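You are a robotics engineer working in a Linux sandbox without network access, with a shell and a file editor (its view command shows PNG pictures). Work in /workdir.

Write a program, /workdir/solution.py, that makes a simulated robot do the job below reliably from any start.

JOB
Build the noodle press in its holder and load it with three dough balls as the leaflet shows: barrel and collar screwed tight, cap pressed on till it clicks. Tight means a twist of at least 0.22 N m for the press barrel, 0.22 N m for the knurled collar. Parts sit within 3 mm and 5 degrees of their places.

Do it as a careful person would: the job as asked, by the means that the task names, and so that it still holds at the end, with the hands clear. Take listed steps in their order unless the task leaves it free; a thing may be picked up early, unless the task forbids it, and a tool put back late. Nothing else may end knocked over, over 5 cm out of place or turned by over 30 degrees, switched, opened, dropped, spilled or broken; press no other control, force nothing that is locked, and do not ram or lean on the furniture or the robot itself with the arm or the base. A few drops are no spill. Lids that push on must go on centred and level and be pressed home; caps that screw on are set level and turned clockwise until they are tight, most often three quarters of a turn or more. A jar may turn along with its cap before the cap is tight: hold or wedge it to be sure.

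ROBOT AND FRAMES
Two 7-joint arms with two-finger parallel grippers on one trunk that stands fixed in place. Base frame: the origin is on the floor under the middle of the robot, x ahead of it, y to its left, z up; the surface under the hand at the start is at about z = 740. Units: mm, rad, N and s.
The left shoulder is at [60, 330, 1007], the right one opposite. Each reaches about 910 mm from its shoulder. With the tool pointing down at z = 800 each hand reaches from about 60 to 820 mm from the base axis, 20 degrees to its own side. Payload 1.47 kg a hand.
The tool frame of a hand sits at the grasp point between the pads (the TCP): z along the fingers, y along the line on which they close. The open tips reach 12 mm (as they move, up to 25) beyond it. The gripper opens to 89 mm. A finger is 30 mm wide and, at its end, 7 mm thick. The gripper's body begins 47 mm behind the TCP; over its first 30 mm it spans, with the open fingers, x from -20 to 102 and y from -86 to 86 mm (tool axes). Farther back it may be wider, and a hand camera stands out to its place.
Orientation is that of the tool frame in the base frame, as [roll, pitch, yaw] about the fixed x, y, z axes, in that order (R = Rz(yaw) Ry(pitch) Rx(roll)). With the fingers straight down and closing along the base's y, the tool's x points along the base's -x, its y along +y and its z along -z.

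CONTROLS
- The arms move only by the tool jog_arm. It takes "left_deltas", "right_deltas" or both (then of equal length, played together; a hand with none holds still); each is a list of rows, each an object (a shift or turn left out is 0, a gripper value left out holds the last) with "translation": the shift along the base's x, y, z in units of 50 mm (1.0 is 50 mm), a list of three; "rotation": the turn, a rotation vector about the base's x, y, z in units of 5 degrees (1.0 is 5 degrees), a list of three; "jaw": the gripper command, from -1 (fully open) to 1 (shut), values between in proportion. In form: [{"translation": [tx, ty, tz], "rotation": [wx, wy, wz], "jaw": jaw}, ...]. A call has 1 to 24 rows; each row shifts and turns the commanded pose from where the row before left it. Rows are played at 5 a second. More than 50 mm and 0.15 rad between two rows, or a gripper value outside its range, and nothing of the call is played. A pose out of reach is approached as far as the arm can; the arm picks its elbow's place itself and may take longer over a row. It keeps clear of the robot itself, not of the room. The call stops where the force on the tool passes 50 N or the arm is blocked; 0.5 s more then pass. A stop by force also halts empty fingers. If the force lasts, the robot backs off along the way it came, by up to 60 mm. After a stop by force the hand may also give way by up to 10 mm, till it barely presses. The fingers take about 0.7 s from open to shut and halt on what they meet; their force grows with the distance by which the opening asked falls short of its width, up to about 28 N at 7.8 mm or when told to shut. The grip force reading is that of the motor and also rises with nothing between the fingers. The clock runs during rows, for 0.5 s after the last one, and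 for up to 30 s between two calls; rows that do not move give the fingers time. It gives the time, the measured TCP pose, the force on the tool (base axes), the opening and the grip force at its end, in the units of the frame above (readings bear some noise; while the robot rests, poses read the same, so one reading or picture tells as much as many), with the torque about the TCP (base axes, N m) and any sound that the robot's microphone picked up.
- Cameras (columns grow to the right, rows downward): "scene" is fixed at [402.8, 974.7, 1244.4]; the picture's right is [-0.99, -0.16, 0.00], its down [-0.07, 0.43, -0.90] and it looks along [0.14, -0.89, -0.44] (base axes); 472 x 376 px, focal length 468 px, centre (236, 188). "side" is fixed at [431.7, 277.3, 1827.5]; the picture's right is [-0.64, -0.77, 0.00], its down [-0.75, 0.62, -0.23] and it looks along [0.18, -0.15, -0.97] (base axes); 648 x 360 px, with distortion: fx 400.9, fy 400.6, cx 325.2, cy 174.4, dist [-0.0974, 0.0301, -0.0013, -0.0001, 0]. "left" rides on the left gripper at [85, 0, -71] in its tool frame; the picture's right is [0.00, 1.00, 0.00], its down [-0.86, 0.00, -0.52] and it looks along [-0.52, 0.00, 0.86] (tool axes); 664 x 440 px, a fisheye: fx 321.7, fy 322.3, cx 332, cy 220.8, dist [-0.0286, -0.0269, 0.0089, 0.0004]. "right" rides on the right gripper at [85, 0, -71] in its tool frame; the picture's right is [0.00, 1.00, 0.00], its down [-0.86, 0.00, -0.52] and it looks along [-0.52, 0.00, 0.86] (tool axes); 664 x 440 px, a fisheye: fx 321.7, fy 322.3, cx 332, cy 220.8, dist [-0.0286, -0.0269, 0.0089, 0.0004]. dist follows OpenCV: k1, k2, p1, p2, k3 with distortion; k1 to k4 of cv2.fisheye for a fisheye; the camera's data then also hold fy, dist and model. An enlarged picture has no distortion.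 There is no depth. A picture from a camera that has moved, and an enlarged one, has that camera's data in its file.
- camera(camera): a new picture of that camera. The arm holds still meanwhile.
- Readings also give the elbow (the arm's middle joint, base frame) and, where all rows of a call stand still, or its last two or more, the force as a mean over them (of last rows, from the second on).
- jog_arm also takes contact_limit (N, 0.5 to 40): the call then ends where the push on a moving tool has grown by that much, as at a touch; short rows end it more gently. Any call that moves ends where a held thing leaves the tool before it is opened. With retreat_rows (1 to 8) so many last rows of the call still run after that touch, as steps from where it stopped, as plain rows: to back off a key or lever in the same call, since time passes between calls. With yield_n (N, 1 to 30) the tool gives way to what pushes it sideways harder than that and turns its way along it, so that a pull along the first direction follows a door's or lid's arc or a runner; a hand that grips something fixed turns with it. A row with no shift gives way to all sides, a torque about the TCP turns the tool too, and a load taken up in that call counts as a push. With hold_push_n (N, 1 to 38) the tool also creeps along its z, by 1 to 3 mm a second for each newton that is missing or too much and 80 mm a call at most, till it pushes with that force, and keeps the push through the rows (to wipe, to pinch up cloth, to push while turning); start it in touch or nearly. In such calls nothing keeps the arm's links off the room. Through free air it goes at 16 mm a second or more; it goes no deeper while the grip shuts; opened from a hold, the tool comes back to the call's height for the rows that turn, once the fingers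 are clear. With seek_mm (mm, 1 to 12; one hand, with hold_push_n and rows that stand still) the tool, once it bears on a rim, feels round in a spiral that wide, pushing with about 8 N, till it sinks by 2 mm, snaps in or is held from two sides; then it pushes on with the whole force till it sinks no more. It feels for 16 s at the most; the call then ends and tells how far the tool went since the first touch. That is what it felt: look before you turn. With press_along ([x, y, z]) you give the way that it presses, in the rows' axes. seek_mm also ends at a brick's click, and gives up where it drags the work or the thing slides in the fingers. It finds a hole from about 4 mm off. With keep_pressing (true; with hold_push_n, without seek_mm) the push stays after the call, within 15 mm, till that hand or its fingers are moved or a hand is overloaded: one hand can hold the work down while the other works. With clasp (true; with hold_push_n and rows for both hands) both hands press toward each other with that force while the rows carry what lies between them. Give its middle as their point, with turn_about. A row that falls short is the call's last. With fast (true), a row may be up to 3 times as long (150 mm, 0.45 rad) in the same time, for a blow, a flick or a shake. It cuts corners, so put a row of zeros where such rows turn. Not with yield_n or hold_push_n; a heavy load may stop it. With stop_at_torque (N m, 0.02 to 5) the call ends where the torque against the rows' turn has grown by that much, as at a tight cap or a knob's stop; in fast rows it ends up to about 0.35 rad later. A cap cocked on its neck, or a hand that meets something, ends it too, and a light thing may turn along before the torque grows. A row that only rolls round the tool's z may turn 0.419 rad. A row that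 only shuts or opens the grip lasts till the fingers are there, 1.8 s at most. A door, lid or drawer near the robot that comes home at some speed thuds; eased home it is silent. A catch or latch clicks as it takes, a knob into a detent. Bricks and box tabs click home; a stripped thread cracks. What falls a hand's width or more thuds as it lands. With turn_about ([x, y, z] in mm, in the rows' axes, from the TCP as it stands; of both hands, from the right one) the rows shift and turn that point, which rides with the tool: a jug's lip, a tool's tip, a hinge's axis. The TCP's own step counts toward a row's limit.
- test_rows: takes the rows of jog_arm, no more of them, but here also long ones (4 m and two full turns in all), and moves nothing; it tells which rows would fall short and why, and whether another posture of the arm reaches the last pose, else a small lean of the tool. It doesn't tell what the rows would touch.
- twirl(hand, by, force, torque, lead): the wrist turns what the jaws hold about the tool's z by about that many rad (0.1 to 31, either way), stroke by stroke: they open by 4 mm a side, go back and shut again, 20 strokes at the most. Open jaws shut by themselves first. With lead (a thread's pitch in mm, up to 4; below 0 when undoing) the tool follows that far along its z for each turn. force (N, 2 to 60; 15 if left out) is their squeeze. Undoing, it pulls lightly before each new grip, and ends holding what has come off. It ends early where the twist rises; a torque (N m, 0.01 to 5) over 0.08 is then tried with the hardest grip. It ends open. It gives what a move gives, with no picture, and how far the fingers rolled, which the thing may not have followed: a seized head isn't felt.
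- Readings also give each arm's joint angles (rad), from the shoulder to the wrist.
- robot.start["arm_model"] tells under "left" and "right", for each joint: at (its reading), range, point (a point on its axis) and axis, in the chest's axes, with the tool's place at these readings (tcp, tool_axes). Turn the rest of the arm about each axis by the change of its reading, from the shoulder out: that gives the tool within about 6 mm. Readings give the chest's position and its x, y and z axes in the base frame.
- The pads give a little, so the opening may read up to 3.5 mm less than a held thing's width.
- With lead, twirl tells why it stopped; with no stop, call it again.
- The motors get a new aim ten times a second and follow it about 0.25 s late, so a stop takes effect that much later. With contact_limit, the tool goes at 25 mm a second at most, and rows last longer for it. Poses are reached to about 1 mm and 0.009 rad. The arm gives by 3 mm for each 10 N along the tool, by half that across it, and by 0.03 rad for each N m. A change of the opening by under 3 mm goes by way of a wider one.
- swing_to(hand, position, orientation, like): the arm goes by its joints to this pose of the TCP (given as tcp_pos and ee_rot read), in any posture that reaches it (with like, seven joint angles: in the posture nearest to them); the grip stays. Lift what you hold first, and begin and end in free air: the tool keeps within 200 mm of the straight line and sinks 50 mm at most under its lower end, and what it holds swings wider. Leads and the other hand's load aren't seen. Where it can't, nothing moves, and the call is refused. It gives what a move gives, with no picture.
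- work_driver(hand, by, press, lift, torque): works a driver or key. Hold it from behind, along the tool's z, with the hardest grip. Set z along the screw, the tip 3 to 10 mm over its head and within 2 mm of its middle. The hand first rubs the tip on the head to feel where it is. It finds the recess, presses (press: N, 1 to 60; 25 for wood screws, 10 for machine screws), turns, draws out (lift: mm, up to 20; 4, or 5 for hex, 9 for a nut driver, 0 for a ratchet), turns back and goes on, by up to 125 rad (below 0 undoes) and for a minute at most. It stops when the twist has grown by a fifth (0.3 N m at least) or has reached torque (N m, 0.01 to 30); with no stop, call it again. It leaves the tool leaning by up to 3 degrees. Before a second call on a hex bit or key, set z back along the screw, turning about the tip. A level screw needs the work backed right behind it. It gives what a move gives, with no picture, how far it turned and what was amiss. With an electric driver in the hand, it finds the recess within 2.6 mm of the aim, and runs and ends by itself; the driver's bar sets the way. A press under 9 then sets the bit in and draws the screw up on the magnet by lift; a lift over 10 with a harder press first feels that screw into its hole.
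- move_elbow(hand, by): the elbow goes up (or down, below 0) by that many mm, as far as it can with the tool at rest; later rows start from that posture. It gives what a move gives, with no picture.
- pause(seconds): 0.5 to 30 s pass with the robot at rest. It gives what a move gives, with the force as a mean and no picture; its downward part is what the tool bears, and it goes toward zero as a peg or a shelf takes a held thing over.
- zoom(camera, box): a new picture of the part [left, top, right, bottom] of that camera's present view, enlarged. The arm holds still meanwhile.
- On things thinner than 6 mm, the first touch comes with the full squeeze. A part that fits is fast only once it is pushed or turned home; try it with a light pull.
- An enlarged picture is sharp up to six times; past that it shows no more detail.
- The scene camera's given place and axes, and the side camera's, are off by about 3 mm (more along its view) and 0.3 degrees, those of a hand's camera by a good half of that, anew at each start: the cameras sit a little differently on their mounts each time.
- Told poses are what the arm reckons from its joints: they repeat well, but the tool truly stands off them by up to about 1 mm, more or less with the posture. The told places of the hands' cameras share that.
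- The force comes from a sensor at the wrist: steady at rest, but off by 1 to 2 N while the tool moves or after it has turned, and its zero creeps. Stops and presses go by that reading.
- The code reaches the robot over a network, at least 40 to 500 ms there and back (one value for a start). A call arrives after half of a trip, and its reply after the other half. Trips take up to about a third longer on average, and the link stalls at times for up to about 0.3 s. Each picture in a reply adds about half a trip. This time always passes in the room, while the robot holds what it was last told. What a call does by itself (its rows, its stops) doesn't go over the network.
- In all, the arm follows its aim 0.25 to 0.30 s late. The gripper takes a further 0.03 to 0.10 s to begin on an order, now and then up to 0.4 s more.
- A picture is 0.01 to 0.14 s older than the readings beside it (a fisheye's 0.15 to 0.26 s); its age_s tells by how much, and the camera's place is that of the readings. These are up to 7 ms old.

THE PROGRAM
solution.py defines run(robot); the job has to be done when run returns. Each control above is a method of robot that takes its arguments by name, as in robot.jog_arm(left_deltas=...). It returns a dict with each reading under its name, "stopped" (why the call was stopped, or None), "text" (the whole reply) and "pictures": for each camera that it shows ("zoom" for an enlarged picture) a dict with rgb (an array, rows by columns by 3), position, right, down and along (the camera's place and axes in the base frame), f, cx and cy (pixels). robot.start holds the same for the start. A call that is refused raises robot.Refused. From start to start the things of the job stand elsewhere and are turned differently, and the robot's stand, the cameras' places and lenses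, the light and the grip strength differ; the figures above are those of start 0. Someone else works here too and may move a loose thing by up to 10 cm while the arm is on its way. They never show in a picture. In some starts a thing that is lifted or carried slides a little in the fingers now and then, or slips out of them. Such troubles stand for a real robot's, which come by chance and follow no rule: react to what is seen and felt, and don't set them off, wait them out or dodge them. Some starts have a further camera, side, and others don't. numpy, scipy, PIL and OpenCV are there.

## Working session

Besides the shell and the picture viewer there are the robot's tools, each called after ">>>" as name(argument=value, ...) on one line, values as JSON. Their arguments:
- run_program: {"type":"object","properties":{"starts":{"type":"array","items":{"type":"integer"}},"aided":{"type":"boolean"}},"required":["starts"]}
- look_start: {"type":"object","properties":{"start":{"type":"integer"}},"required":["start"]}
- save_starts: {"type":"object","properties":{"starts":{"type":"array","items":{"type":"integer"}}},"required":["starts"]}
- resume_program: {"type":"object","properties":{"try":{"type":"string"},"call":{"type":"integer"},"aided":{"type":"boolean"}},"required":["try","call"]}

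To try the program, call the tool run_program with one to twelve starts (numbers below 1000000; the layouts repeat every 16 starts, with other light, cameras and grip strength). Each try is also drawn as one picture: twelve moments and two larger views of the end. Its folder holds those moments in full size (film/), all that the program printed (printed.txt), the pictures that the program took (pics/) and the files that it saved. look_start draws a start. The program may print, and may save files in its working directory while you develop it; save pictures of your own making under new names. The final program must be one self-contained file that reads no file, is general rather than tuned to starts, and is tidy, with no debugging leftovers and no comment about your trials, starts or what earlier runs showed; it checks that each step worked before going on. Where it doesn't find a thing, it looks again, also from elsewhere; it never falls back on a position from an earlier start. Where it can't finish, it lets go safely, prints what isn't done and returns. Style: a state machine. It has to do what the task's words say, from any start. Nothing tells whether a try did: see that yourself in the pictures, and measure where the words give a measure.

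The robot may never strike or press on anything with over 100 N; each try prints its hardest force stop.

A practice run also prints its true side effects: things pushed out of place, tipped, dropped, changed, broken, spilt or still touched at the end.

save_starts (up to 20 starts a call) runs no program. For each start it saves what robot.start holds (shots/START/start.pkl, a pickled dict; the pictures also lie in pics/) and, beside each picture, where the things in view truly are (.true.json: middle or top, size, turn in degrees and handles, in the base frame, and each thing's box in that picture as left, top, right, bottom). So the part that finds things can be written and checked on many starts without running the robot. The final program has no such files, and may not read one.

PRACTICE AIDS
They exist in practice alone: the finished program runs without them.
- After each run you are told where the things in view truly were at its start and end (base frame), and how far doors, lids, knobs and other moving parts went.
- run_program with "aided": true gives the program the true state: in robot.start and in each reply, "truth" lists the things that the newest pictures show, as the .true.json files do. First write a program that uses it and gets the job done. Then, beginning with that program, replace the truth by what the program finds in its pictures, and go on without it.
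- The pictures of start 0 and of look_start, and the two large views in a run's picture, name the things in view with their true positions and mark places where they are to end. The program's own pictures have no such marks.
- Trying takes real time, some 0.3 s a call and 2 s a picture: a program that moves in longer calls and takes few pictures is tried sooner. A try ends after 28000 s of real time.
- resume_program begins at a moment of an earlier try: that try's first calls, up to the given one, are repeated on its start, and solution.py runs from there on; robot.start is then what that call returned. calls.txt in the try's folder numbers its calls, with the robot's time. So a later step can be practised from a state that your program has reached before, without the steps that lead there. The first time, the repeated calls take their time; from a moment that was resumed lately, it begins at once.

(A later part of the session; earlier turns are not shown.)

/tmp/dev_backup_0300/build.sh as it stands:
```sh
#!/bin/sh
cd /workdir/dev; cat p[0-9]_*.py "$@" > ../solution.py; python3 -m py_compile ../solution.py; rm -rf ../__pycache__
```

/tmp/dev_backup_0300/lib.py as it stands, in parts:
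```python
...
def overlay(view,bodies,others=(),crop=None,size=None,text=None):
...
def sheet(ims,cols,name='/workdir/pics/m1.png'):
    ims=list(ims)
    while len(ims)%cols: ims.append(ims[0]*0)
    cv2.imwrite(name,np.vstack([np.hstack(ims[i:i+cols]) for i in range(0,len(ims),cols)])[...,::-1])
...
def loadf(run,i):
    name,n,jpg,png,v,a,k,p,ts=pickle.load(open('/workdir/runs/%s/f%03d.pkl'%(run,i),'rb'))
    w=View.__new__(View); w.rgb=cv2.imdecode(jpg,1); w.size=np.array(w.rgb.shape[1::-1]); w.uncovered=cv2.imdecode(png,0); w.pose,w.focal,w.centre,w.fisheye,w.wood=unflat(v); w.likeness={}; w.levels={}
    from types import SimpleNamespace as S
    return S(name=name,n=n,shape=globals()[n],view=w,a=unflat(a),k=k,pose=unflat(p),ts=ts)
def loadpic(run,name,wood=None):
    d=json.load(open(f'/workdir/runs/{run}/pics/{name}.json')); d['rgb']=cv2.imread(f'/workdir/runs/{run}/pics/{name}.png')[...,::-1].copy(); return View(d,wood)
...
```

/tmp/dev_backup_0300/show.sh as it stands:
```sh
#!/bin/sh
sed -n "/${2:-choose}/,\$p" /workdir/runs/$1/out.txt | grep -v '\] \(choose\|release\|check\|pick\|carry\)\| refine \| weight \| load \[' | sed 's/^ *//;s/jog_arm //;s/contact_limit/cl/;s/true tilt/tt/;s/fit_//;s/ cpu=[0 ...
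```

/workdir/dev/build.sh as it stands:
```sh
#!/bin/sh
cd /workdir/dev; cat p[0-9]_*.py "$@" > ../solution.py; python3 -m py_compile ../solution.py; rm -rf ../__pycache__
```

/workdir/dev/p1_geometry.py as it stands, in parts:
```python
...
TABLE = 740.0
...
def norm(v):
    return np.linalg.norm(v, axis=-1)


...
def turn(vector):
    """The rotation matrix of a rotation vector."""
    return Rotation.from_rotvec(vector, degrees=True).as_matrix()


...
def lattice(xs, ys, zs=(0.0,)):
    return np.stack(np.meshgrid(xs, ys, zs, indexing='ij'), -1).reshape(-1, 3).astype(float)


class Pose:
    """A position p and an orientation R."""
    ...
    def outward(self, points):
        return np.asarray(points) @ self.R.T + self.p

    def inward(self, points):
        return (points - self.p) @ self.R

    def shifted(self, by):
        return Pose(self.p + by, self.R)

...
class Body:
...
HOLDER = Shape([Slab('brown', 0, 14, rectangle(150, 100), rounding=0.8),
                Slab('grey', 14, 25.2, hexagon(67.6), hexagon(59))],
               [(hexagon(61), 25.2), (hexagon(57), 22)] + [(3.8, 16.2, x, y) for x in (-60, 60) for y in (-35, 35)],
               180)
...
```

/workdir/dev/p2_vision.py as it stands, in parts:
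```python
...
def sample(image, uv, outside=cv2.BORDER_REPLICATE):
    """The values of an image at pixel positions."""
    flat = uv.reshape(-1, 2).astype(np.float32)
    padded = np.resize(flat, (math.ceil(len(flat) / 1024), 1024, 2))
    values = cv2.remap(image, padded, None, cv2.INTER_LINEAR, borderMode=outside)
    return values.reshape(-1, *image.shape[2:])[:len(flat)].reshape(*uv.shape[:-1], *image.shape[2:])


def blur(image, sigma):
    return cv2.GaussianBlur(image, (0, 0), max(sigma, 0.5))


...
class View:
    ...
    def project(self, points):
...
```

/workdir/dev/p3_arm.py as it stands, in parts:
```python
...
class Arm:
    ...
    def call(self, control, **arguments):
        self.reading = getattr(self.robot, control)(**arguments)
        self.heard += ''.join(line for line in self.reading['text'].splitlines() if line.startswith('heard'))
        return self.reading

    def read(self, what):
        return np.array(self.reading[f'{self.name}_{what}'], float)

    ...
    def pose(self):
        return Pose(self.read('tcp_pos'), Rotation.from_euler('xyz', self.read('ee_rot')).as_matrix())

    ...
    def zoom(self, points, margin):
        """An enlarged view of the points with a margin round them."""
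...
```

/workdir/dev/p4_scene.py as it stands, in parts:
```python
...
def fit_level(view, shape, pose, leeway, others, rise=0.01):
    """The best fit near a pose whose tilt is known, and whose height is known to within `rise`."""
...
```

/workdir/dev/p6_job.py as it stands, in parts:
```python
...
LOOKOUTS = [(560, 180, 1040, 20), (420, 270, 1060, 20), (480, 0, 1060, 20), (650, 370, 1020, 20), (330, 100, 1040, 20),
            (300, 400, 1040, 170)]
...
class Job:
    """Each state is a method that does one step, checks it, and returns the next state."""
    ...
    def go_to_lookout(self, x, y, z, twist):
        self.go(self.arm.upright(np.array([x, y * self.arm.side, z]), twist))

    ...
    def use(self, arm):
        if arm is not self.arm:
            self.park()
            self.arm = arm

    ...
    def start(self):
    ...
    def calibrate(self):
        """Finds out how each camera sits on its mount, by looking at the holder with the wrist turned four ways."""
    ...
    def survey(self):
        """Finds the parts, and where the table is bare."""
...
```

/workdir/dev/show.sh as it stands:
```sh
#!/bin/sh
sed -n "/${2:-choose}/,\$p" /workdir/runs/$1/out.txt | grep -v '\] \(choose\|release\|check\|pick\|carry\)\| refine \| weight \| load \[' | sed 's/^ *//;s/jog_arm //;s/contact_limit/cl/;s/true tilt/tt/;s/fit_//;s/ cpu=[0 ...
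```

```bash
cd /workdir/dev; grep "lens" ../runs/044_start50/out.txt; ./show.sh 044_start50 "approach die ring" 175 | head -62
```

```text
     lens [array([-1.1, -0.3, -2.3]), array([ 1.5,  0.9, -2.4])]
[56 t=101] approach die ring
#24 loose RING [543.9 258.3 757.5] tilt 0.0 yaw 17.0 e 0.53 c 0.88 err [-0.1 -1.7 0.5] tt 0 yaw -103.0
plan left cost 0.1 grasp 0.0 lean 0 twist 160 open 64 
[59 t=109] search die ring
#25 loose DIE [565.3 181.3 752.6] tilt 1.0 yaw -3.0 e 0.95 c 0.87 err [ 1.3 -1.7 5.6] tt 0 yaw -63.0
#26 loose SEAL [590.2 402.0 742.5] tilt 0.0 yaw -0.0 e 0.65 c 0.97 err [2.2 2.0 0.5] tt 0 yaw 96.0
#27 loose COLLAR [399.9 49.4 752.3] tilt 0.6 yaw 0.0 e 0.92 c 1.00 err [-0.1 -2.6 5.3] tt 0 yaw 11.0
#28 loose BALL [466.5 110.2 759.2] tilt 0.0 yaw 0.0 e 0.97 c 0.80 err [ 1.5 -1.8 5.2] tt 0 yaw -91.0
#29 loose RING [545.8 257.8 762.3] tilt 0.6 yaw 16.8 e 0.89 c 0.85 err [ 1.8 -2.2 5.3] tt 0 yaw -103.0
#30 loose BARREL [500.7 458.3 803.5] tilt 0.0 yaw 0.0 e 0.60 c 0.80 err [2.7 3.3 0.5] tt 0 yaw 132.0
#31 loose BALL [474.3 13.6 753.9] tilt 0.0 yaw 0.0 e 0.92 c 0.99 err [ 0.3 -4.4 -0.1] tt 0 yaw 141.0
#32 loose PEG [536.2 45.0 792.5] tilt 0.0 yaw -0.0 e 0.78 c 0.96 err [ 2.2 -4.0 0.5] tt 0 yaw -24.0
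#33 loose BALL [633.9 -96.4 753.8] tilt 0.0 yaw -0.0 e 0.92 c 0.98 err [ 2.9 -0.4 -0.2] tt 0 yaw -165.0
#34 loose CAP [395.1 -58.0 750.5] tilt 0.0 yaw -0.0 e 0.96 c 0.99 err [2.1 1.0 0.5] tt 0 yaw -34.0
#35 loose YOKE [774.7 274.3 749.0] tilt 0.0 yaw 90.3 e 0.61 c 0.95 err [ 5.7 -3.7 0.0] tt 0 yaw -90.0
[99 t=183] approach die ring
#36 loose RING [545.7 258.6 762.5] tilt 0.7 yaw 17.0 e 0.90 c 0.93 err [ 1.7 -1.4 5.5] tt 0 yaw -103.0
plan left cost 0.1 grasp 0.0 lean 0 twist 175 open 64 
#38 freely RING [618.0 167.4 803.6] tilt 0.3 yaw -30.6 e 0.91 c 0.66 err [ 1.0 -1.6 5.6] tt 1 yaw -150.0
#39 level HOLDER [647.8 119.9 752.6] tilt 0.0 yaw 90.1 e 0.52 c 0.83 
[110 t=201] insert die ring
116 {'cl': 4} [647.3, 120.2, 813.7] F [-1.1, -0.6, -3.0] w 48.1 touch
#41 freely RING [647.6 119.8 786.4] tilt 0.7 yaw -30.1 e 0.89 c 0.71 err [ 1.6 -1.2 6.4] tt 0 yaw -150.0
118 {'hold_push_n': 6, 'seek_mm': 3} [645.9, 119.7, 804.7] F [-0.2, -0.5, -1.4] w 48.1 the left: [-1.6, 0.2, -8.8] stopped in row 3 (left hand): sank
119 {'cl': 4} [645.9, 119.7, 804.7] F [-0.3, -0.3, -1.8] w 48.1 touch
#43 freely RING [646.1 120.0 776.8] tilt 0.2 yaw -29.7 e 0.83 c 0.66 err [ 1.1 -1.0 4.8] tt 0 yaw -150.0
121 {'hold_push_n': 6, 'seek_mm': 3} [645.1, 118.7, 804.9] F [1.6, -0.6, -1.2] w 48.1 the left: [-1.6, -0.7, 0.2] stopped in row 3 (left hand): sank
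122 {'cl': 4} [645.3, 118.8, 804.8] F [0.9, -0.3, -1.2] w 48.1 touch
#45 freely RING [645.6 119.0 777.4] tilt 0.6 yaw -30.2 e 0.85 c 0.61 err [ 1.6 -1.0 5.4] tt 1 yaw -150.0
124 {'hold_push_n': 6, 'seek_mm': 3} [646.6, 119.7, 804.4] F [-0.7, 0.2, -0.9] w 48.1 the left: [1.2, 0.6, -0.4] stopped in row 3 (left hand): sank
TROUBLE it stuck 6 mm above its place
[124 t=233] recover die ring
#47 freely RING [620.1 167.7 802.6] tilt 0.8 yaw -30.2 e 0.90 c 0.68 err [ 1.1 -1.3 5.6] tt 0 yaw -150.0
#48 level HOLDER [647.7 120.1 752.6] tilt 0.0 yaw 90.0 e 0.54 c 0.83 
[128 t=236] insert die ring
134 {'cl': 4} [648.1, 120.5, 813.7] F [-0.4, 0.0, -2.0] w 48.1 touch
#50 freely RING [648.6 120.5 787.1] tilt 0.8 yaw -29.8 e 0.89 c 0.66 err [ 1.6 -1.5 6.1] tt 1 yaw -150.0
136 {'hold_push_n': 6, 'seek_mm': 3} [646.4, 119.5, 804.3] F [-1.1, -0.8, -1.3] w 48.1 the left: [-2.2, -0.8, -9.5] stopped in row 3 (left hand): sank
137 {'cl': 4} [646.7, 119.4, 804.2] F [-0.1, -1.0, -2.3] w 48.1 touch
#51 freely RING [647.0 118.9 776.8] tilt 0.6 yaw 89.9 e 0.89 c 0.82 err [ 2.0 -2.1 5.8] tt 0 yaw -150.0
[141 t=256] accept die ring
[141 t=256] approach die
#52 loose DIE [562.3 181.6 747.0] tilt 0.0 yaw -3.3 e 0.60 c 0.76 err [-1.7 -1.4 0.0] tt 0 yaw -63.0
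plan left cost 0.5 grasp 0.0 lean 0 twist 194 open 55 
[144 t=262] search die
#53 loose SEAL [589.6 402.2 742.5] tilt 0.0 yaw -0.0 e 0.79 c 1.00 err [1.6 2.2 0.5] tt 0 yaw 96.0
#54 loose PEG [527.4 40.2 792.5] tilt 0.0 yaw 0.0 e 0.41 c 0.65 err [-6.6 -8.8 0.5] tt 0 yaw -24.0
#55 loose CAP [392.7 -61.0 756.6] tilt 0.7 yaw -0.0 e 0.78 c 0.97 err [-0.3 -2.0 6.6] tt 0 yaw -34.0
#56 loose PEG [533.6 46.7 798.2] tilt 1.2 yaw 0.0 e 0.71 c 0.63 err [-0.4 -2.3 6.2] tt 0 yaw -24.0
#57 loose DIE [476.8 -42.3 759.5] tilt 90.0 yaw 141.6 e 0.19 c 1.00 err [ -87.2 -225.3 12.5] tt 0 yaw -63.0
#58 loose DIE [562.4 181.7 747.0] tilt 0.0 yaw -3.2 e 0.54 c 0.76 err [-1.6 -1.3 0.0] tt 0 yaw -63.0
#59 loose DIE [567.4 179.9 759.5] tilt 90.0 yaw -6.2 e 0.35 c 0.93 err [ 3.4 -3.1 12.5] tt 0 yaw -63.0
#60 loose BARREL [500.5 458.0 803.5] tilt 0.0 yaw 0.0 e 0.62 c 0.78 err [2.5 3.0 0.5] tt 0 yaw 132.0
#61 loose BALL [474.2 13.8 753.9] tilt 0.0 yaw 0.0 e 0.92 c 0.99 err [ 0.2 -4.2 -0.1] tt 0 yaw 141.0
#62 loose BALL [466.5 109.3 753.9] tilt 0.0 yaw 0.0 e 0.91 c 0.99 err [ 1.5 -2.7 -0.1] tt 0 yaw -91.0
#63 loose DIE [564.9 181.3 752.6] tilt 0.3 yaw -3.0 e 0.96 c 0.99 err [ 0.9 -1.7 5.6] tt 0 yaw -63.0
#64 loose COLLAR [401.2 49.8 752.4] tilt 0.5 yaw 0.0 e 0.93 c 0.84 err [ 1.2 -2.2 5.4] tt 0 yaw 11.0
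#65 loose BALL [634.4 -96.0 753.8] tilt 0.0 yaw -0.0 e 0.92 c 0.97 err [ 3.4 -0.0 -0.2] tt 0 yaw -165.0
#66 loose YOKE [772.2 275.3 754.3] tilt 1.0 yaw 90.1 e 0.83 c 0.94 err [ 3.2 -2.7 5.3] tt 0 yaw -90.0
[188 t=343] approach die
#67 loose DIE [565.1 182.2 752.2] tilt 1.0 yaw -3.1 e 0.90 c 0.75 err [ 1.1 -0.8 5.2] tt 0 yaw -63.0
plan left cost 0.5 grasp 0.0 lean 0 twist 193 open 55 
```

```bash
cd /workdir/dev; head -30 ../runs/044_start50/out.txt | cut -c1-150; grep -h "lens" ../runs/0[234]*/out.txt | sed 's/array//g;s/ *lens//;s/[][(),]//g' | awk '{printf "%s |", $0}'
```

```text
[2 t=0 cpu=0] start die ring
     #0 fit_loose HOLDER [641.3 119.7 752.6] tilt 0.0 yaw 89.8 e 0.57 c 0.84 
[12 t=17 cpu=5] calibrate die ring
     #1 fit_level HOLDER [644.9 121.3 750.2] tilt 0.0 yaw 89.9 e 0.87 c 0.87 
     #2 fit_level HOLDER [646.1 120.4 749.9] tilt 0.0 yaw 89.7 e 0.89 c 0.86 
     #3 fit_level HOLDER [644.7 119.1 750.4] tilt 0.0 yaw 90.0 e 0.88 c 0.87 
     #4 fit_level HOLDER [644.0 120.9 750.8] tilt 0.0 yaw 90.2 e 0.90 c 0.91 
     #5 fit_level HOLDER [646.1 120.8 749.0] tilt 0.0 yaw 89.7 e 0.89 c 0.85 
     #6 fit_level HOLDER [643.6 121.1 750.9] tilt 0.0 yaw 89.5 e 0.89 c 0.82 
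     #7 fit_level HOLDER [645.3 118.4 750.9] tilt 0.0 yaw 89.7 e 0.89 c 0.90 
     #8 fit_level HOLDER [648.4 119.5 750.2] tilt 0.0 yaw 89.6 e 0.83 c 0.89 
     lens [array([-1.1, -0.3, -2.3]), array([ 1.5,  0.9, -2.4])]
[31 t=65 cpu=8] survey die ring
     #9 fit_loose YOKE [773.0 279.1 749.0] tilt 0.0 yaw 89.9 e 0.84 c 0.95 err [4.0 1.1 0.0] true tilt 0 yaw -90.0
     #10 fit_loose BAR [768.0 -67.3 748.0] tilt 0.0 yaw 81.9 e 0.83 c 0.82 err [ 2.0 -2.3  0.0] true tilt 0 yaw -98.0
     #11 fit_loose PEG [534.0  49.4 792.5] tilt 0.0 yaw 0.0 e 0.93 c 0.78 err [0.0 0.4 0.5] true tilt 0 yaw -24.0
     #12 fit_loose RING [545.3 261.0 757.5] tilt 0.0 yaw 16.9 e 0.85 c 0.90 err [1.3 1.0 0.5] true tilt 0 yaw -103.0
     #13 fit_loose COLLAR [500.7 460.1 747.0] tilt 0.0 yaw 0.0 e 0.31 c 0.75 err [100.7 408.1   0.0] true tilt 0 yaw 11.0
     #14 fit_loose SEAL [590.8 402.1 742.5] tilt 0.0 yaw 0.0 e 0.91 c 1.00 err [2.8 2.1 0.5] true tilt 0 yaw 96.0
     #15 fit_loose DIE [564.7 183.8 747.0] tilt 0.0 yaw -3.1 e 0.89 c 0.79 err [0.7 0.8 0.0] true tilt 0 yaw -63.0
     #16 fit_loose BALL [631.7 -97.6 753.9] tilt 0.0 yaw -0.0 e 0.97 c 1.00 err [ 0.7 -1.6 -0.1] true tilt 0 yaw -165.0
     #17 fit_loose COLLAR [ 798.8 -689.0  747.0] tilt 0.0 yaw 0.0 e 0.50 c 0.16 err [ 398.8 -741.0    0.0] true tilt 0 yaw 11.0
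     #18 fit_loose COLLAR [ 798.8 -689.1  747.0] tilt 0.0 yaw 0.0 e 0.49 c 0.16 err [ 398.8 -741.1   -0.0] true tilt 0 yaw 11.0
     #19 fit_loose BALL [475.7  19.5 753.8] tilt 0.0 yaw 0.0 e 0.93 c 0.98 err [ 1.7  1.5 -0.2] true tilt 0 yaw 141.0
     #20 fit_loose BALL [468.3 113.7 753.8] tilt 0.0 yaw 0.0 e 0.92 c 0.96 err [ 3.3  1.7 -0.2] true tilt 0 yaw -91.0
     #21 fit_loose COLLAR [402.4  52.3 747.0] tilt 0.0 yaw 0.0 e 0.90 c 1.00 err [ 2.4  0.3 -0.0] true tilt 0 yaw 11.0
     #22 fit_loose CAP [395.1 -58.3 750.5] tilt 0.0 yaw -0.0 e 0.93 c 0.99 err [2.1 0.7 0.5] true tilt 0 yaw -34.0
     #23 fit_loose BARREL [499.0 456.5 803.5] tilt 0.0 yaw -0.0 e 0.85 c 0.83 err [1.0 1.5 0.5] true tilt 0 yaw 132.0
[56 t=101 cpu=26] choose die ring
[56 t=101 cpu=27] approach die ring
    st=arm.uprightb.outward265*Z170; st:3-=pose_atst.R@arm..p |  0.5 -0.5  0.5  1.4  0.8 -0.3 | 0.5 0.8 0.8  1.1  0.1 -0.9 | -0.9 -0.5 -0.1  1.4 -1.9 -3.7 | -0.7 -2.0  1.3  0.4 -0.1 -0.7 | -1.3 -0.6 -0.3  1.4 -1.9 -3.7 | -0.8 -1.9  1.2  0.6 -0.2 -1.3 | -1.3  0.5 -2.0 0.1 0.8 1.4 | -2.2  2.5 -0.7  1.8  2.0 -1.0 |  0.9  1.1 -2.1  0.6 -0.7 -2.8 |  2.6 -1.7 -1.6  1.2  1.3 -3.1 |  1.2  0.2 -4.4  0.4  0.5 -0.9 |  1.9  0.1 -2.0  1.2  1.1 -0.8 |  1.6  1.7 -4.7  1.7 -2.2 -0.9 |  4.0  1.4 -2.8  0.7 -1.6 -3.7 |  0.2 -0.4 -1.8  0.8 -1.3 -1.6 |  4.0  1.5 -2.8  0.6 -1.6 -3.7 |  2.1 -0.7 -1.7 -0.7  0.6  0.2 |  0.4 -0.3 -1.5  0.8 -1.3 -1.3 |  0.1 -0.6 -2.6 -1.3 -0.7 -0.5 |  0.4 -0.8 -2.7 -3.3  0.2 -2.1 | -2.7 -1.7  0.5 -2.0 -2.5  0.6 |  2.7  0.8 -2.6  2.4  0.4 -2.8 |  1.7  0.7 -1.7 -0.2  1.2 -2.1 | -1.0 -0.3 -0.3  1.4 -1.9 -3.9 |  1.7 -1.6 -2.2  0.4  0.9 -2.5 | -0.1 -1.5 -1.4  1.1 -0.2  1.9 |  0.2  1.8 -3.7  1.9  2.7 -4.0 |  1.1  0.5 -0.8  0.9 -1.7 -3.8 | -2.1 -0.0  0.4 -0.6  0.4 -2.8 |  0.8 -0.4  0.1  1.1 -2.6  1.9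 |  0.3  0.4 -2.2  0.6  1.2 -2.5 |  1.1 -0.9 -3.7 -1.9 -0.3 -2.0 | -1.6  1.2 -1.4 -1.3  1.2 -3.0 |  2.9 -0.2  0.1  0.8 -2.5 -2.0 | 0.4 1.5 0.3  1.7  0.6 -2.8 |  0.3  1.3 -3.7  0.3  2.3 -1.9 |  0.2  1.1 -1.4 -1.6  0.2  0.8 |  0.1 -1.2 -2.8 -0.4  1.7 -2.3 | -2.9 -1.2 -1.4 -3.4 -0.7  2.3 |  1.2  2.1 -1.8 -0.5  0.9  1.3 |  0.7 -0.8 -3.2  0.8 -1.4 -1.1 | -2.6  0.4 -2.5 -2.5 -1.1  1.6 |  0.0  0.6 -3.5 -1.2  1.6 -0.9 |  0.4  1.0 -1.5 -0.5  1.4 -1.9 |  1.0 -1.4 -4.1  1.4 -0.4 -4.0 |  3.8  0.4 -2.2 0.5 0.2 0.7 | -1.1 -0.3 -2.3  1.5  0.9 -2.4 | -0.6  0.3 -0.4 -0.8 -2.1 -0.3 | -0.2  0.4 -0.4 -0.4  0.4  0.3 | -0.6 -2.0 -1.2  0.4  1.6 -4.1 | -0.5 -0.3 -0.7  3.1  1.5 -2.6 |  2.7 -0.1 -1.1  1.8 -1.1  0.5 | -0.5 -1.0  0.7  0.3  0.4 -4.0 | -0.0 -1.6 -0.2 -1.9  1.0  3.1 |
```

```bash
cd /workdir/dev; python3 - <<'E'
from lib import *
ims=[]
for i in (0,1,2,3,4,5,6,7,8,39):
    F=loadf('044_start50',i); out=[]
    mid=F.pose.outward(HOLDER.middle); rise=(F.view.pose.p-mid)/(F.view.pose.p-mid)[2]
    for dz in (-6,-3,0,3,6,9):
        s=fit_level(F.view,HOLDER,F.pose.shifted(rise*dz),2,[],rise=9); out.append('%.1f:%.2f'%(s.pose.p[2],s.edges))
    print(i,F.view.pose.p,F.view.focal.round(),F.view.size,*out)
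    if i in(1,2,39): ims.append(overlay(F.view,[Body(HOLDER,F.pose)],size=500))
sheet(ims,3)
for i in (9,11,12,14,15,21,23):
    F=loadf('044_start50',i)
    s=fit_level(F.view,F.shape,F.pose,2,[],rise=9); print(i,F.n,F.view.pose.p,s.pose.p,s.edges)
E
```

```text
0 [ 335.   256.6 1132.4] [1425. 1425.] [664 664] 736.8:0.78 736.8:0.78 736.8:0.78 736.8:0.78 736.8:0.79 736.8:0.79
1 [632.3 204.8 997.4] [939. 939.] [664 664] 737.6:0.87 737.6:0.87 737.6:0.87 737.6:0.87 737.6:0.87 737.6:0.87
2 [725.8 128.4 997.9] [892. 892.] [664 664] 737.3:0.89 737.3:0.89 737.3:0.89 737.3:0.89 737.3:0.89 737.3:0.90
3 [648.3  34.1 998.5] [945. 945.] [664 664] 737.7:0.88 737.8:0.88 737.8:0.88 737.8:0.88 737.8:0.88 737.8:0.88
4 [555.5 112.  998.2] [889. 889.] [664 664] 738.2:0.90 738.2:0.90 738.2:0.90 738.2:0.90 738.2:0.90 738.2:0.90
5 [631.   11.8 987.1] [864. 864.] [664 664] 736.4:0.87 736.4:0.88 736.4:0.88 736.4:0.88 736.4:0.88 736.4:0.88
6 [ 694.1  110.5 1007.7] [836. 836.] [664 664] 738.3:0.88 738.2:0.88 738.3:0.88 738.3:0.88 738.2:0.88 738.3:0.89
7 [ 592.5  177.5 1000.7] [877. 877.] [664 664] 738.3:0.89 738.3:0.89 738.3:0.89 738.3:0.89 738.3:0.90 738.3:0.90
8 [529.2  76.7 981.5] [837. 837.] [664 664] 737.5:0.82 737.5:0.82 737.5:0.83 737.5:0.83 737.6:0.83 737.6:0.84
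39 [659.2   94.88 903.78] [728. 728.] [664 664] 739.1:0.50 739.2:0.50 745.0:0.87 745.0:0.88 745.1:0.88 745.0:0.88
9 YOKE [527.21  76.9  983.67] [771.81 278.2  741.1 ] 0.8744596300698619
11 PEG [527.21  76.9  983.77] [534.05  49.31 739.55] 0.9281654062751881
12 RING [527.21  76.9  983.67] [545.26 260.03 741.13] 0.8772549007561998
14 SEAL [527.21  76.9  983.67] [590.6  401.18 740.7 ] 0.9267721660828251
15 DIE [527.21  76.9  983.67] [564.62 183.72 740.25] 0.8926000183901928
21 COLLAR [ 335.75 -252.54 1133.07] [402.61  53.32 738.75] 0.9023754696875056
23 BARREL [ 475.78  175.28 1111.48] [498.97 456.08 740.46] 0.8417412565630014
```

View /workdir/pics/m1.png

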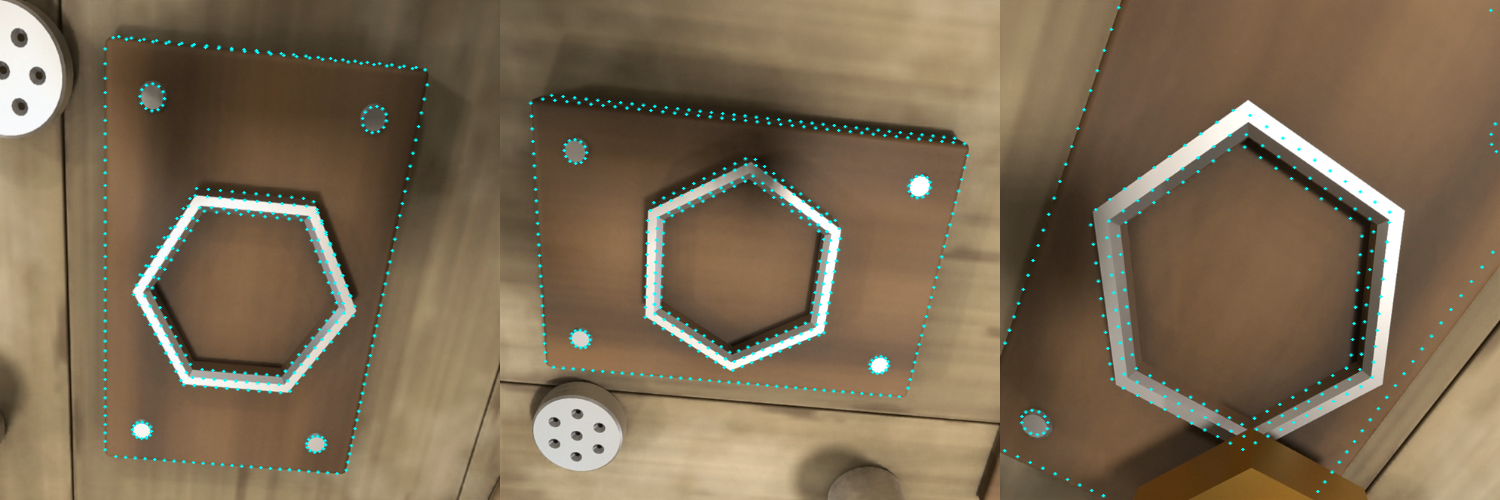

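```bash
cd /workdir/dev; cat > t19.py <<'E'
from lib import *
import sys
run=sys.argv[1]
for i in range(int(sys.argv[2]),int(sys.argv[3])):
    try: F=loadf(run,i)
    except FileNotFoundError: break
    if F.name!='fit_loose' or not F.ts: continue
    mid=F.pose.outward(F.shape.middle); t=min(F.ts,key=lambda t:norm(t['centre']-mid))
    if norm(t['centre']-mid)>12 or F.pose.tilt>10: continue
    rise=(F.view.pose.p-mid)/(F.view.pose.p-mid)[2]
    s=max((fit_level(F.view,F.shape,F.pose.shifted(rise*dz),2,[],rise=20) for dz in (0,5)),key=lambda s:s.edges)
    print(i,F.n,F.view.pose.p.round(),(s.pose.outward(F.shape.middle)-t['centre']).round(1),'%.2f'%s.edges)
E
python3 t19.py 044_start50 9 68; sed -n 50,60p ../runs/044_start50/calls.txt | tr '\n' ';'
```

```text
9 YOKE [527.  77. 984.] [2.8 0.2 1.1] 0.87
10 BAR [527.  77. 984.] [ 1.4 -1.8  0.6] 0.84
11 PEG [527.  77. 984.] [0.  0.3 0.1] 0.93
12 RING [527.  77. 984.] [1.3 0.  1.6] 0.88
14 SEAL [527.  77. 984.] [2.6 1.1 1.3] 0.93
15 DIE [527.  77. 984.] [0.6 0.7 0.2] 0.90
16 BALL [527.  77. 984.] [ 0.6 -1.4  0.1] 0.97
19 BALL [ 474. -174. 1111.] [ 1.7  1.9 -0.8] 0.93
20 BALL [ 474. -174. 1111.] [ 3.2  3.1 -1.9] 0.93
21 COLLAR [ 336. -253. 1133.] [ 2.6  1.3 -1.2] 0.91
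22 CAP [ 336. -253. 1133.] [ 2.5  1.8 -1.7] 0.96
23 BARREL [ 476.  175. 1111.] [1.  1.1 1. ] 0.84
24 RING [618. 222. 916.] [ 1.1 -2.7  4.5] 0.88
25 DIE [618. 222. 917.] [ 1.3 -1.7  5.6] 0.95
26 SEAL [618. 222. 916.] [ 2.4 -0.9  3.4] 0.90
27 COLLAR [618. 222. 916.] [-0.1 -2.6  5.3] 0.91
28 BALL [618. 222. 916.] [ 1.7 -1.6  5.5] 0.97
29 RING [618. 222. 916.] [ 1.8 -2.2  5.2] 0.90
30 BARREL [ 477.  175. 1112.] [2.4 0.2 3.7] 0.79
31 BALL [ 477.  175. 1112.] [ 0.4 -3.1  2.7] 0.96
32 PEG [ 477.  175. 1112.] [ 1.5 -2.6  3.8] 0.86
33 BALL [ 475. -174. 1112.] [ 3.9  0.1 -2.6] 0.95
34 CAP [ 336. -253. 1133.] [ 2.3  1.7 -0.9] 0.97
35 YOKE [ 573.  335. 1092.] [ 2.8 -2.9  4.8] 0.83
36 RING [625. 241. 921.] [ 1.7 -1.5  5.5] 0.90
52 DIE [647. 178. 902.] [ 0.2 -1.7  3.6] 0.89
53 SEAL [647. 178. 903.] [2.  0.1 2.1] 0.88
54 PEG [647. 178. 903.] [ 0.9 -0.6  6.6] 0.69
55 CAP [647. 178. 903.] [-1.  -2.6  6.2] 0.78
56 PEG [647. 178. 903.] [-0.3 -2.3  6.2] 0.71
58 DIE [647. 178. 903.] [ 0.7 -1.6  4.2] 0.87
60 BARREL [ 476.  174. 1112.] [ 2.3 -0.1  3.6] 0.79
61 BALL [ 476.  174. 1112.] [ 0.2 -3.1  2.4] 0.94
62 BALL [ 476.  174. 1112.] [ 1.5 -2.6  0.6] 0.92
63 DIE [ 476.  174. 1112.] [ 0.9 -1.7  5.6] 0.96
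64 COLLAR [ 337.  254. 1132.] [ 1.2 -2.2  5.3] 0.93
65 BALL [ 474. -174. 1113.] [ 4.5  0.5 -2.4] 0.95
66 YOKE [ 573.  335. 1093.] [ 3.2 -2.7  5.3] 0.82
67 DIE [650. 179. 901.] [ 1.  -0.8  5.2] 0.90
50 88.5 s zoom;51 91.9 s jog_arm;52 96.6 s jog_arm;53 96.8 s camera;54 97.5 s zoom;55 101.1 s jog_arm;56 101.3 s camera;57 103.6 s jog_arm;58 108.9 s jog_arm;59 109.1 s zoom;60 109.9 s camera;
```

```bash
cd /workdir/dev; python3 - <<'E'
from lib import *
for f in sorted(glob.glob('/workdir/runs/044_start50/pics/*left.json'))[:16]:
    d=json.load(open(f)); print(f.split('/')[-1],{k:(np.round(v,3).tolist() if not isinstance(v,str) else v) for k,v in d.items() if k in('position','f','cx','cy','age_s','along')})
for i in (23,30,60):
    F=loadf('044_start50',i); print(F.view.pose.p,F.view.pose.R[:,2]*100,F.view.focal,F.view.centre,F.pose.p)
E
```

```text
000_left.json {'position': [369.2, 453.4, 1106.1], 'along': [0.518, -0.008, -0.855], 'f': 321.7, 'cx': 332.0, 'cy': 220.8, 'age_s': 0.204}
001_left.json {'position': [369.2, 453.3, 1106.1], 'along': [0.518, -0.009, -0.856], 'f': 321.7, 'cx': 332.0, 'cy': 220.8, 'age_s': 0.203}
006_left.json {'position': [335.0, 256.8, 1132.3], 'along': [0.512, 0.091, -0.854], 'f': 321.7, 'cx': 332.0, 'cy': 220.8, 'age_s': 0.187}
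010_left.json {'position': [335.0, 256.5, 1132.4], 'along': [0.512, 0.092, -0.854], 'f': 321.7, 'cx': 332.0, 'cy': 220.8, 'age_s': 0.202}
013_left.json {'position': [335.0, 256.6, 1132.3], 'along': [0.511, 0.092, -0.854], 'f': 321.7, 'cx': 332.0, 'cy': 220.8, 'age_s': 0.196}
066_left.json {'position': [474.6, 175.4, 1109.1], 'along': [0.52, 0.026, -0.854], 'f': 321.7, 'cx': 332.0, 'cy': 220.8, 'age_s': 0.204}
070_left.json {'position': [337.0, 253.6, 1130.9], 'along': [0.509, 0.09, -0.856], 'f': 321.7, 'cx': 332.0, 'cy': 220.8, 'age_s': 0.184}
075_left.json {'position': [619.3, 221.7, 914.2], 'along': [-0.456, 0.244, -0.856], 'f': 321.7, 'cx': 332.0, 'cy': 220.8, 'age_s': 0.181}
084_left.json {'position': [475.6, 174.8, 1109.8], 'along': [0.518, 0.03, -0.855], 'f': 321.7, 'cx': 332.0, 'cy': 220.8, 'age_s': 0.185}
089_left.json {'position': [335.8, 253.9, 1130.8], 'along': [0.507, 0.092, -0.857], 'f': 321.7, 'cx': 332.0, 'cy': 220.8, 'age_s': 0.198}
113_left.json {'position': [401.2, 26.7, 1131.6], 'along': [0.488, -0.155, -0.859], 'f': 321.7, 'cx': 332.0, 'cy': 220.8, 'age_s': 0.193}
115_left.json {'position': [571.6, 335.5, 1089.5], 'along': [0.475, 0.205, -0.856], 'f': 321.7, 'cx': 332.0, 'cy': 220.8, 'age_s': 0.181}
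119_left.json {'position': [249.8, 128.8, 1110.6], 'along': [0.488, -0.185, -0.853], 'f': 321.7, 'cx': 332.0, 'cy': 220.8, 'age_s': 0.191}
122_left.json {'position': [386.2, 409.5, 1111.0], 'along': [-0.508, -0.056, -0.86], 'f': 321.7, 'cx': 332.0, 'cy': 220.8, 'age_s': 0.199}
174_left.json {'position': [648.0, 177.2, 900.5], 'along': [-0.5, 0.03, -0.865], 'f': 321.7, 'cx': 332.0, 'cy': 220.8, 'age_s': 0.209}
185_left.json {'position': [474.7, 174.8, 1109.8], 'along': [0.518, 0.028, -0.855], 'f': 321.7, 'cx': 332.0, 'cy': 220.8, 'age_s': 0.184}
[ 475.78  175.28 1111.48] [ 51.96   2.63 -85.4 ] [621.9 621.9] [-381.6  674.8] [499.   456.54 740.  ]
[ 476.78  174.67 1112.08] [ 51.79   3.04 -85.49] [618.2 618.2] [-387.9  671. ] [500.66 458.31 740.  ]
[ 475.79  174.49 1112.08] [ 51.74   2.78 -85.53] [616.2 616.2] [-391.   655.9] [500.55 457.98 740.  ]
```

```bash
cd /workdir/dev; python3 - <<'E'
from lib import *
R='044_start50'
def g(v): return cv2.cvtColor(v.rgb,cv2.COLOR_RGB2GRAY)
a=loadpic(R,'070_left'); b=loadpic(R,'089_left')
ims=[a.rgb,np.dstack([g(a),g(b),g(b)])]
sheet(ims,2)
# table registration
def top(v):
    P=lattice(np.arange(330,850,1.),np.arange(-50,550,1.),[TABLE]).reshape(520,-1,3)
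    return sample(g(v).astype(np.float32),v.project(P))
for n1,n2 in (('010_left','070_left'),('070_left','089_left'),('066_left','084_left'),('084_left','185_left')):
    A,B=top(loadpic(R,n1)),top(loadpic(R,n2))
    W=np.eye(2,3,dtype=np.float32); m=np.zeros(A.shape,np.uint8); m[170:480,100:520]=1
    cv2.findTransformECC(A-blur(A,8),B-blur(B,8),W,cv2.MOTION_AFFINE,(3,100,1e-6),m,5)
    print(n1,n2,'scale %',(np.diag(W[:,:2])-1)*100,'shift',(W@[300,260,1]-[300,260])[::-1])
E
```

```text
010_left 070_left scale % [1.38 1.71] shift [ 5.01 -0.35]
070_left 089_left scale % [0.1  0.05] shift [-0.01 -0.15]
066_left 084_left scale % [0.83 1.01] shift [ 1.97 -1.81]
084_left 185_left scale % [-0.06  0.03] shift [0.42 1.44]
```

View /workdir/pics/m1.png

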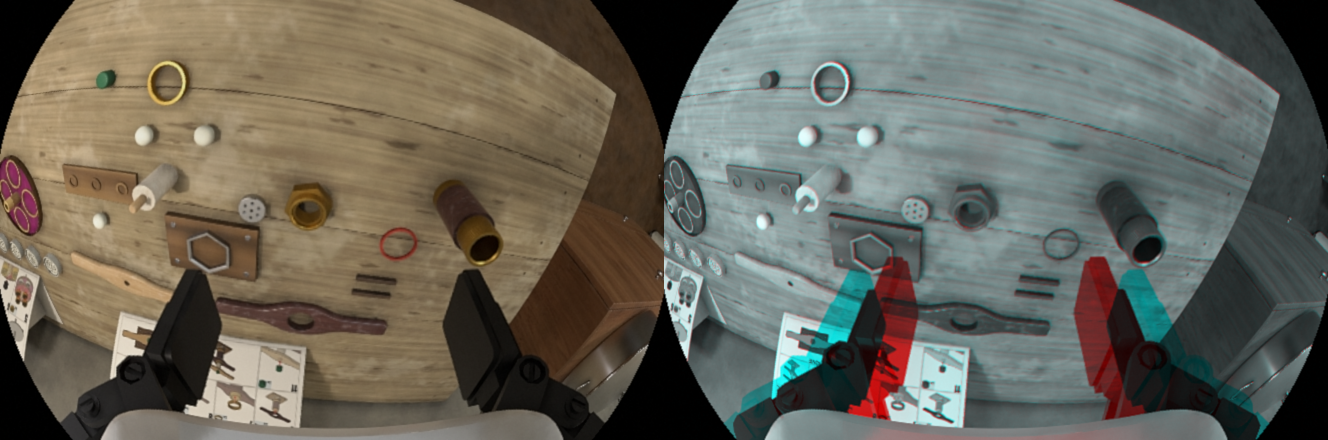

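```bash
cd /workdir/dev; python3 - <<'E'
from lib import *
R='044_start50'
def g(v): return cv2.cvtColor(v.rgb,cv2.COLOR_RGB2GRAY)
a=loadpic(R,'010_left'); b=loadpic(R,'066_left'); c=loadpic(R,'070_left')
ims=[cv2.resize(np.dstack([g(x),g(y),g(y)])[240:,40:620],None,fx=2,fy=2,interpolation=cv2.INTER_CUBIC) for x,y in((a,b),(a,c))]
sheet(ims,1)
E
```

```text
(no output)
```

View /workdir/pics/m1.png

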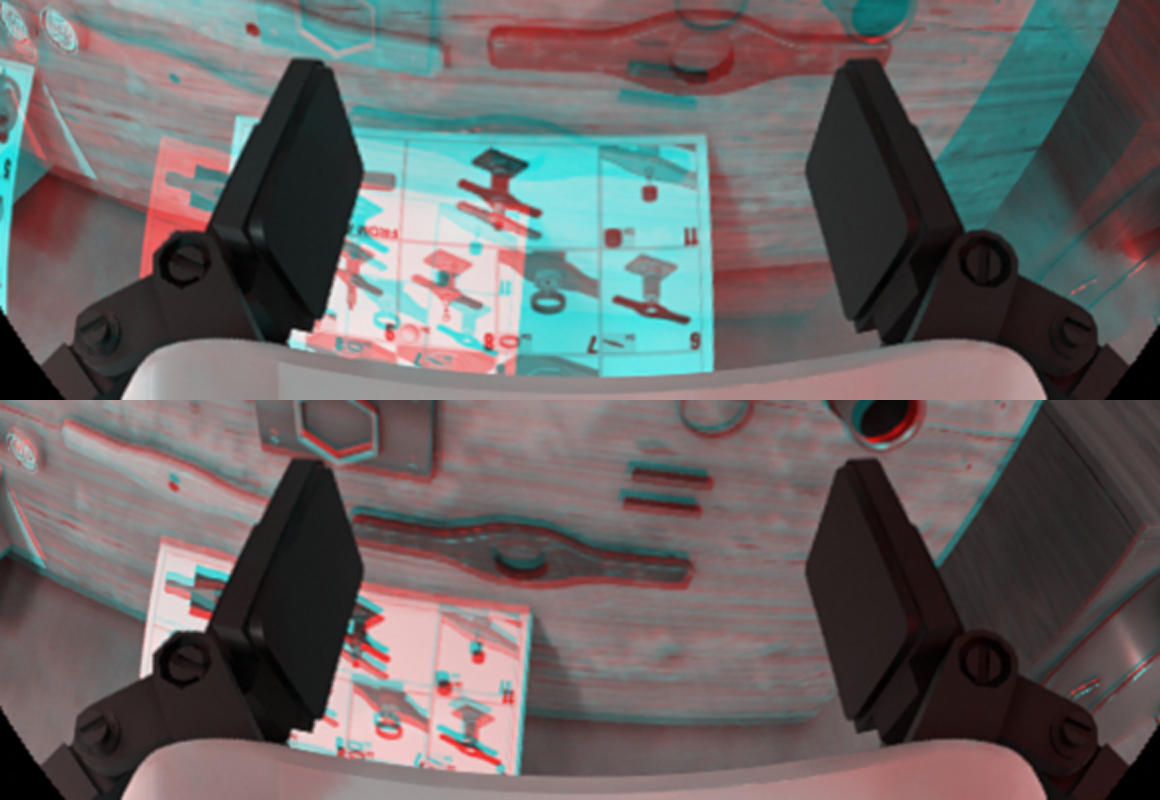

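```bash
cd /workdir/dev; cat > x8.py <<'E'

np.set_printoptions(precision=2,suppress=True,linewidth=200)
def run(robot):
    j=Job(robot)
    def probe(tag):
        arm=j.arm; h=Pose((645,120,740),turn(90*Z))
        v=arm.zoom(h.outward(HOLDER.hull),8); v.pose=v.pose.shifted(-arm.pose.R@arm.lens_error)
        mid=h.outward(HOLDER.middle); rise=(v.pose.p-mid)/(v.pose.p-mid)[2]
        s=max((fit_level(v,HOLDER,h.shifted(rise*dz),6,[],rise=20) for dz in (-4,0,5)),key=lambda s:s.edges)
        print(tag,'t',arm.reading['t'],arm.name,arm.pose.p,'q',arm.read('joint angles'),'el',arm.read('elbow').round(),'cam',arm.pose.inward(v.pose.p).round(1),'holder',(s.pose.p-h.p).round(1),'%.2f'%s.edges,arm.reading['chest position'])
    go=j.go
    def go2(st):
        go(st)
        if j.arm.name=='left' and 'holder' in j.bodies: probe('go')
    j.go=go2
    j.start(); probe('start'); j.calibrate(); j.survey()
    j.use(j.arms[0])
    for k in (0,1,2,1): j.go_to_lookout(*LOOKOUTS[k])
    j.arm.call('pause',seconds=20); probe('pause')
    for by in (60,-120,60):
        j.arm.call('move_elbow',hand='left',by=by); probe('elbow')
E
./build.sh x8.py
```

```text
(no output)
```

>>> run_program(starts=[50], aided=true)

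```text
start 50: the program ran to its end; ended at 151 s after 80 calls; force stops 0; side effects: none; picture: runs/045_start50/film.png
truly, at the start (base frame, mm): six-sided die ring middle [544.0, 260.0, 757.0], turned -103.0 degrees; seven-hole die middle [564.0, 183.0, 747.0], turned -63.0 degrees; rubber seal middle [588.0, 400.0, 742.0], turned 96.0 degrees; dark handle yoke middle [769.0, 278.0, 749.0], turned -90.0 degrees; stiff dough ball middle [631.0, -96.0, 754.0], turned -165.0 degrees; stiff dough ball middle [465.0, 112.0, 754.0], turned -91.0 degrees; stiff dough ball middle [474.0, 18.0, 754.0], turned 141.0 degrees; plunger peg middle [534.0, 49.0, 792.0], turned -24.0 degrees; pale plunger bar middle [766.0, -65.0, 748.0], turned -98.0 degrees; press barrel middle [498.0, 455.0, 803.0], turned 132.0 degrees; knurled collar middle [400.0, 52.0, 747.0], turned 11.0 degrees; plunger cap middle [393.0, -59.0, 750.0], turned -34.0 degrees
truly, at the end (base frame, mm): six-sided die ring middle [544.0, 260.0, 757.0], turned -103.0 degrees; seven-hole die middle [564.0, 183.0, 747.0], turned -63.0 degrees; rubber seal middle [588.0, 400.0, 742.0], turned 96.0 degrees; dark handle yoke middle [769.0, 278.0, 749.0], turned -90.0 degrees; stiff dough ball middle [631.0, -96.0, 754.0], turned -165.0 degrees; stiff dough ball middle [465.0, 112.0, 754.0], turned -91.0 degrees; stiff dough ball middle [474.0, 18.0, 754.0], turned 141.0 degrees; plunger peg middle [534.0, 49.0, 792.0], turned -24.0 degrees; pale plunger bar middle [766.0, -65.0, 748.0], turned -98.0 degrees; press barrel middle [498.0, 455.0, 803.0], turned 132.0 degrees; knurled collar middle [400.0, 52.0, 747.0], turned 11.0 degrees; plunger cap middle [393.0, -59.0, 750.0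], turned -34.0 degrees
 q [-0.02  0.59  0.5   1.41 -0.28  1.21  0.6 ] el [ 262.  308. 1225.] cam [ 85.1   0.  -70.7] holder [ 0.7 -0.4 -1.9] 0.90 [-0.0, 0.0, 1007.0]
go t 39.8 left [640.9 119.5 927.2] q [-0.19  0.67  0.76  1.4  -0.47  1.25 -0.87] el [ 274.  334. 1214.] cam [ 85.4   0.1 -70.7] holder [-0.5 -1.4 -1.8] 0.89 [-0.0, 0.0, 1007.0]
go t 44.2 left [641.3 119.2 927.2] q [-0.33  0.79  1.02  1.38 -0.67  1.33 -2.34] el [ 289.  360. 1194.] cam [ 84.9   0.  -70.8] holder [-1.   0.2 -1.4] 0.90 [-0.0, 0.0, 1007.0]
go t 50.2 left [ 270.4  451.  1060.1] q [-2.5   1.16  2.55  2.39 -0.55  1.8  -1.86] el [-124.  503. 1164.] cam [ 86.    0.3 -70.6] holder [ 3.1 -3.4 -0.7] 0.71 [-0.0, 0.0, 1007.0]
go t 101.2 left [ 560.1  179.9 1041.5] q [-0.76  0.38  1.27  1.63 -0.37  1.41 -2.53] el [ 184.  379. 1273.] cam [ 85.3  -0.2 -69.9] holder [-1.1 -1.2 -1.5] 0.84 [-0.0, 0.0, 1007.0]
go t 106.5 left [ 420.2  268.7 1059.4] q [-1.85  0.65  2.32  2.13 -0.47  1.5  -2.33] el [  56.  485. 1261.] cam [ 84.9  -1.1 -70.1] holder [ 1.  -2.2  3.1] 0.74 [-0.0, 0.0, 1007.0]
go t 110.2 left [ 560.6  179.4 1040.7] q [-0.75  0.38  1.25  1.63 -0.36  1.41 -2.54] el [ 184.  378. 1273.] cam [ 85.2  -0.3 -70.1] holder [ 0.5 -2.3 -0.6] 0.82 [-0.1, 0.0, 1007.0]
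go t 113.4 left [ 419.5  270.2 1059.1] q [-1.87  0.66  2.33  2.14 -0.47  1.5  -2.34] el [  53.  485. 1261.] cam [ 84.5   0.1 -70.6] holder [ 0.2 -0.6  2.1] 0.75 [-0.0, 0.0, 1007.0]
go t 118.0 left [ 480.2    0.8 1060.6] q [-1.61 -0.33  2.08  1.53  0.29  1.45 -3.  ] el [ 110.  212. 1276.] cam [ 84.9   0.  -70.6] holder [ 1.4 -1.7  0. ] 0.77 [-0.0, 0.0, 1007.0]
go t 122.7 left [ 420.1  269.3 1060. ] q [-1.83  0.66  2.31  2.13 -0.48  1.51 -2.34] el [  58.  487. 1260.] cam [ 85.1  -0.4 -70.1] holder [ 0.8 -1.5  2.6] 0.75 [-0.0, 0.0, 1007.0]
pause t 144.1 left [ 420.1  269.3 1060. ] q [-1.84  0.66  2.31  2.13 -0.48  1.51 -2.34] el [  58.  487. 1260.] cam [ 85.2  -0.4 -70.1] holder [ 0.7 -1.6  2.5] 0.73 [-0.0, 0.0, 1007.0]
elbow t 146.4 left [ 420.3  269.3 1059.1] q [-2.58  0.41  2.82  2.15 -0.13  1.38 -2.67] el [   9.  381. 1296.] cam [ 85.2  -0.1 -70.1] holder [ 0.4 -3.   4.8] 0.73 [-0.1, -0.1, 1007.0]
elbow t 149.0 left [ 420.8  268.9 1059. ] q [-1.41  1.05  2.21  2.08 -0.79  1.79 -2.02] el [ 141.  558. 1180.] cam [ 85.3   0.1 -70.5] holder [-0.2  0.1  1.6] 0.76 [0.1, 0.0, 1007.0]
elbow t 150.9 left [ 421.   269.4 1059.6] q [-1.67  0.78  2.24  2.11 -0.58  1.59 -2.23] el [  83.  516. 1238.] cam [ 85.1   0.1 -70.4] holder [ 0.5 -1.5  3.2] 0.73 [-0.1, -0.1, 1007.0]
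```

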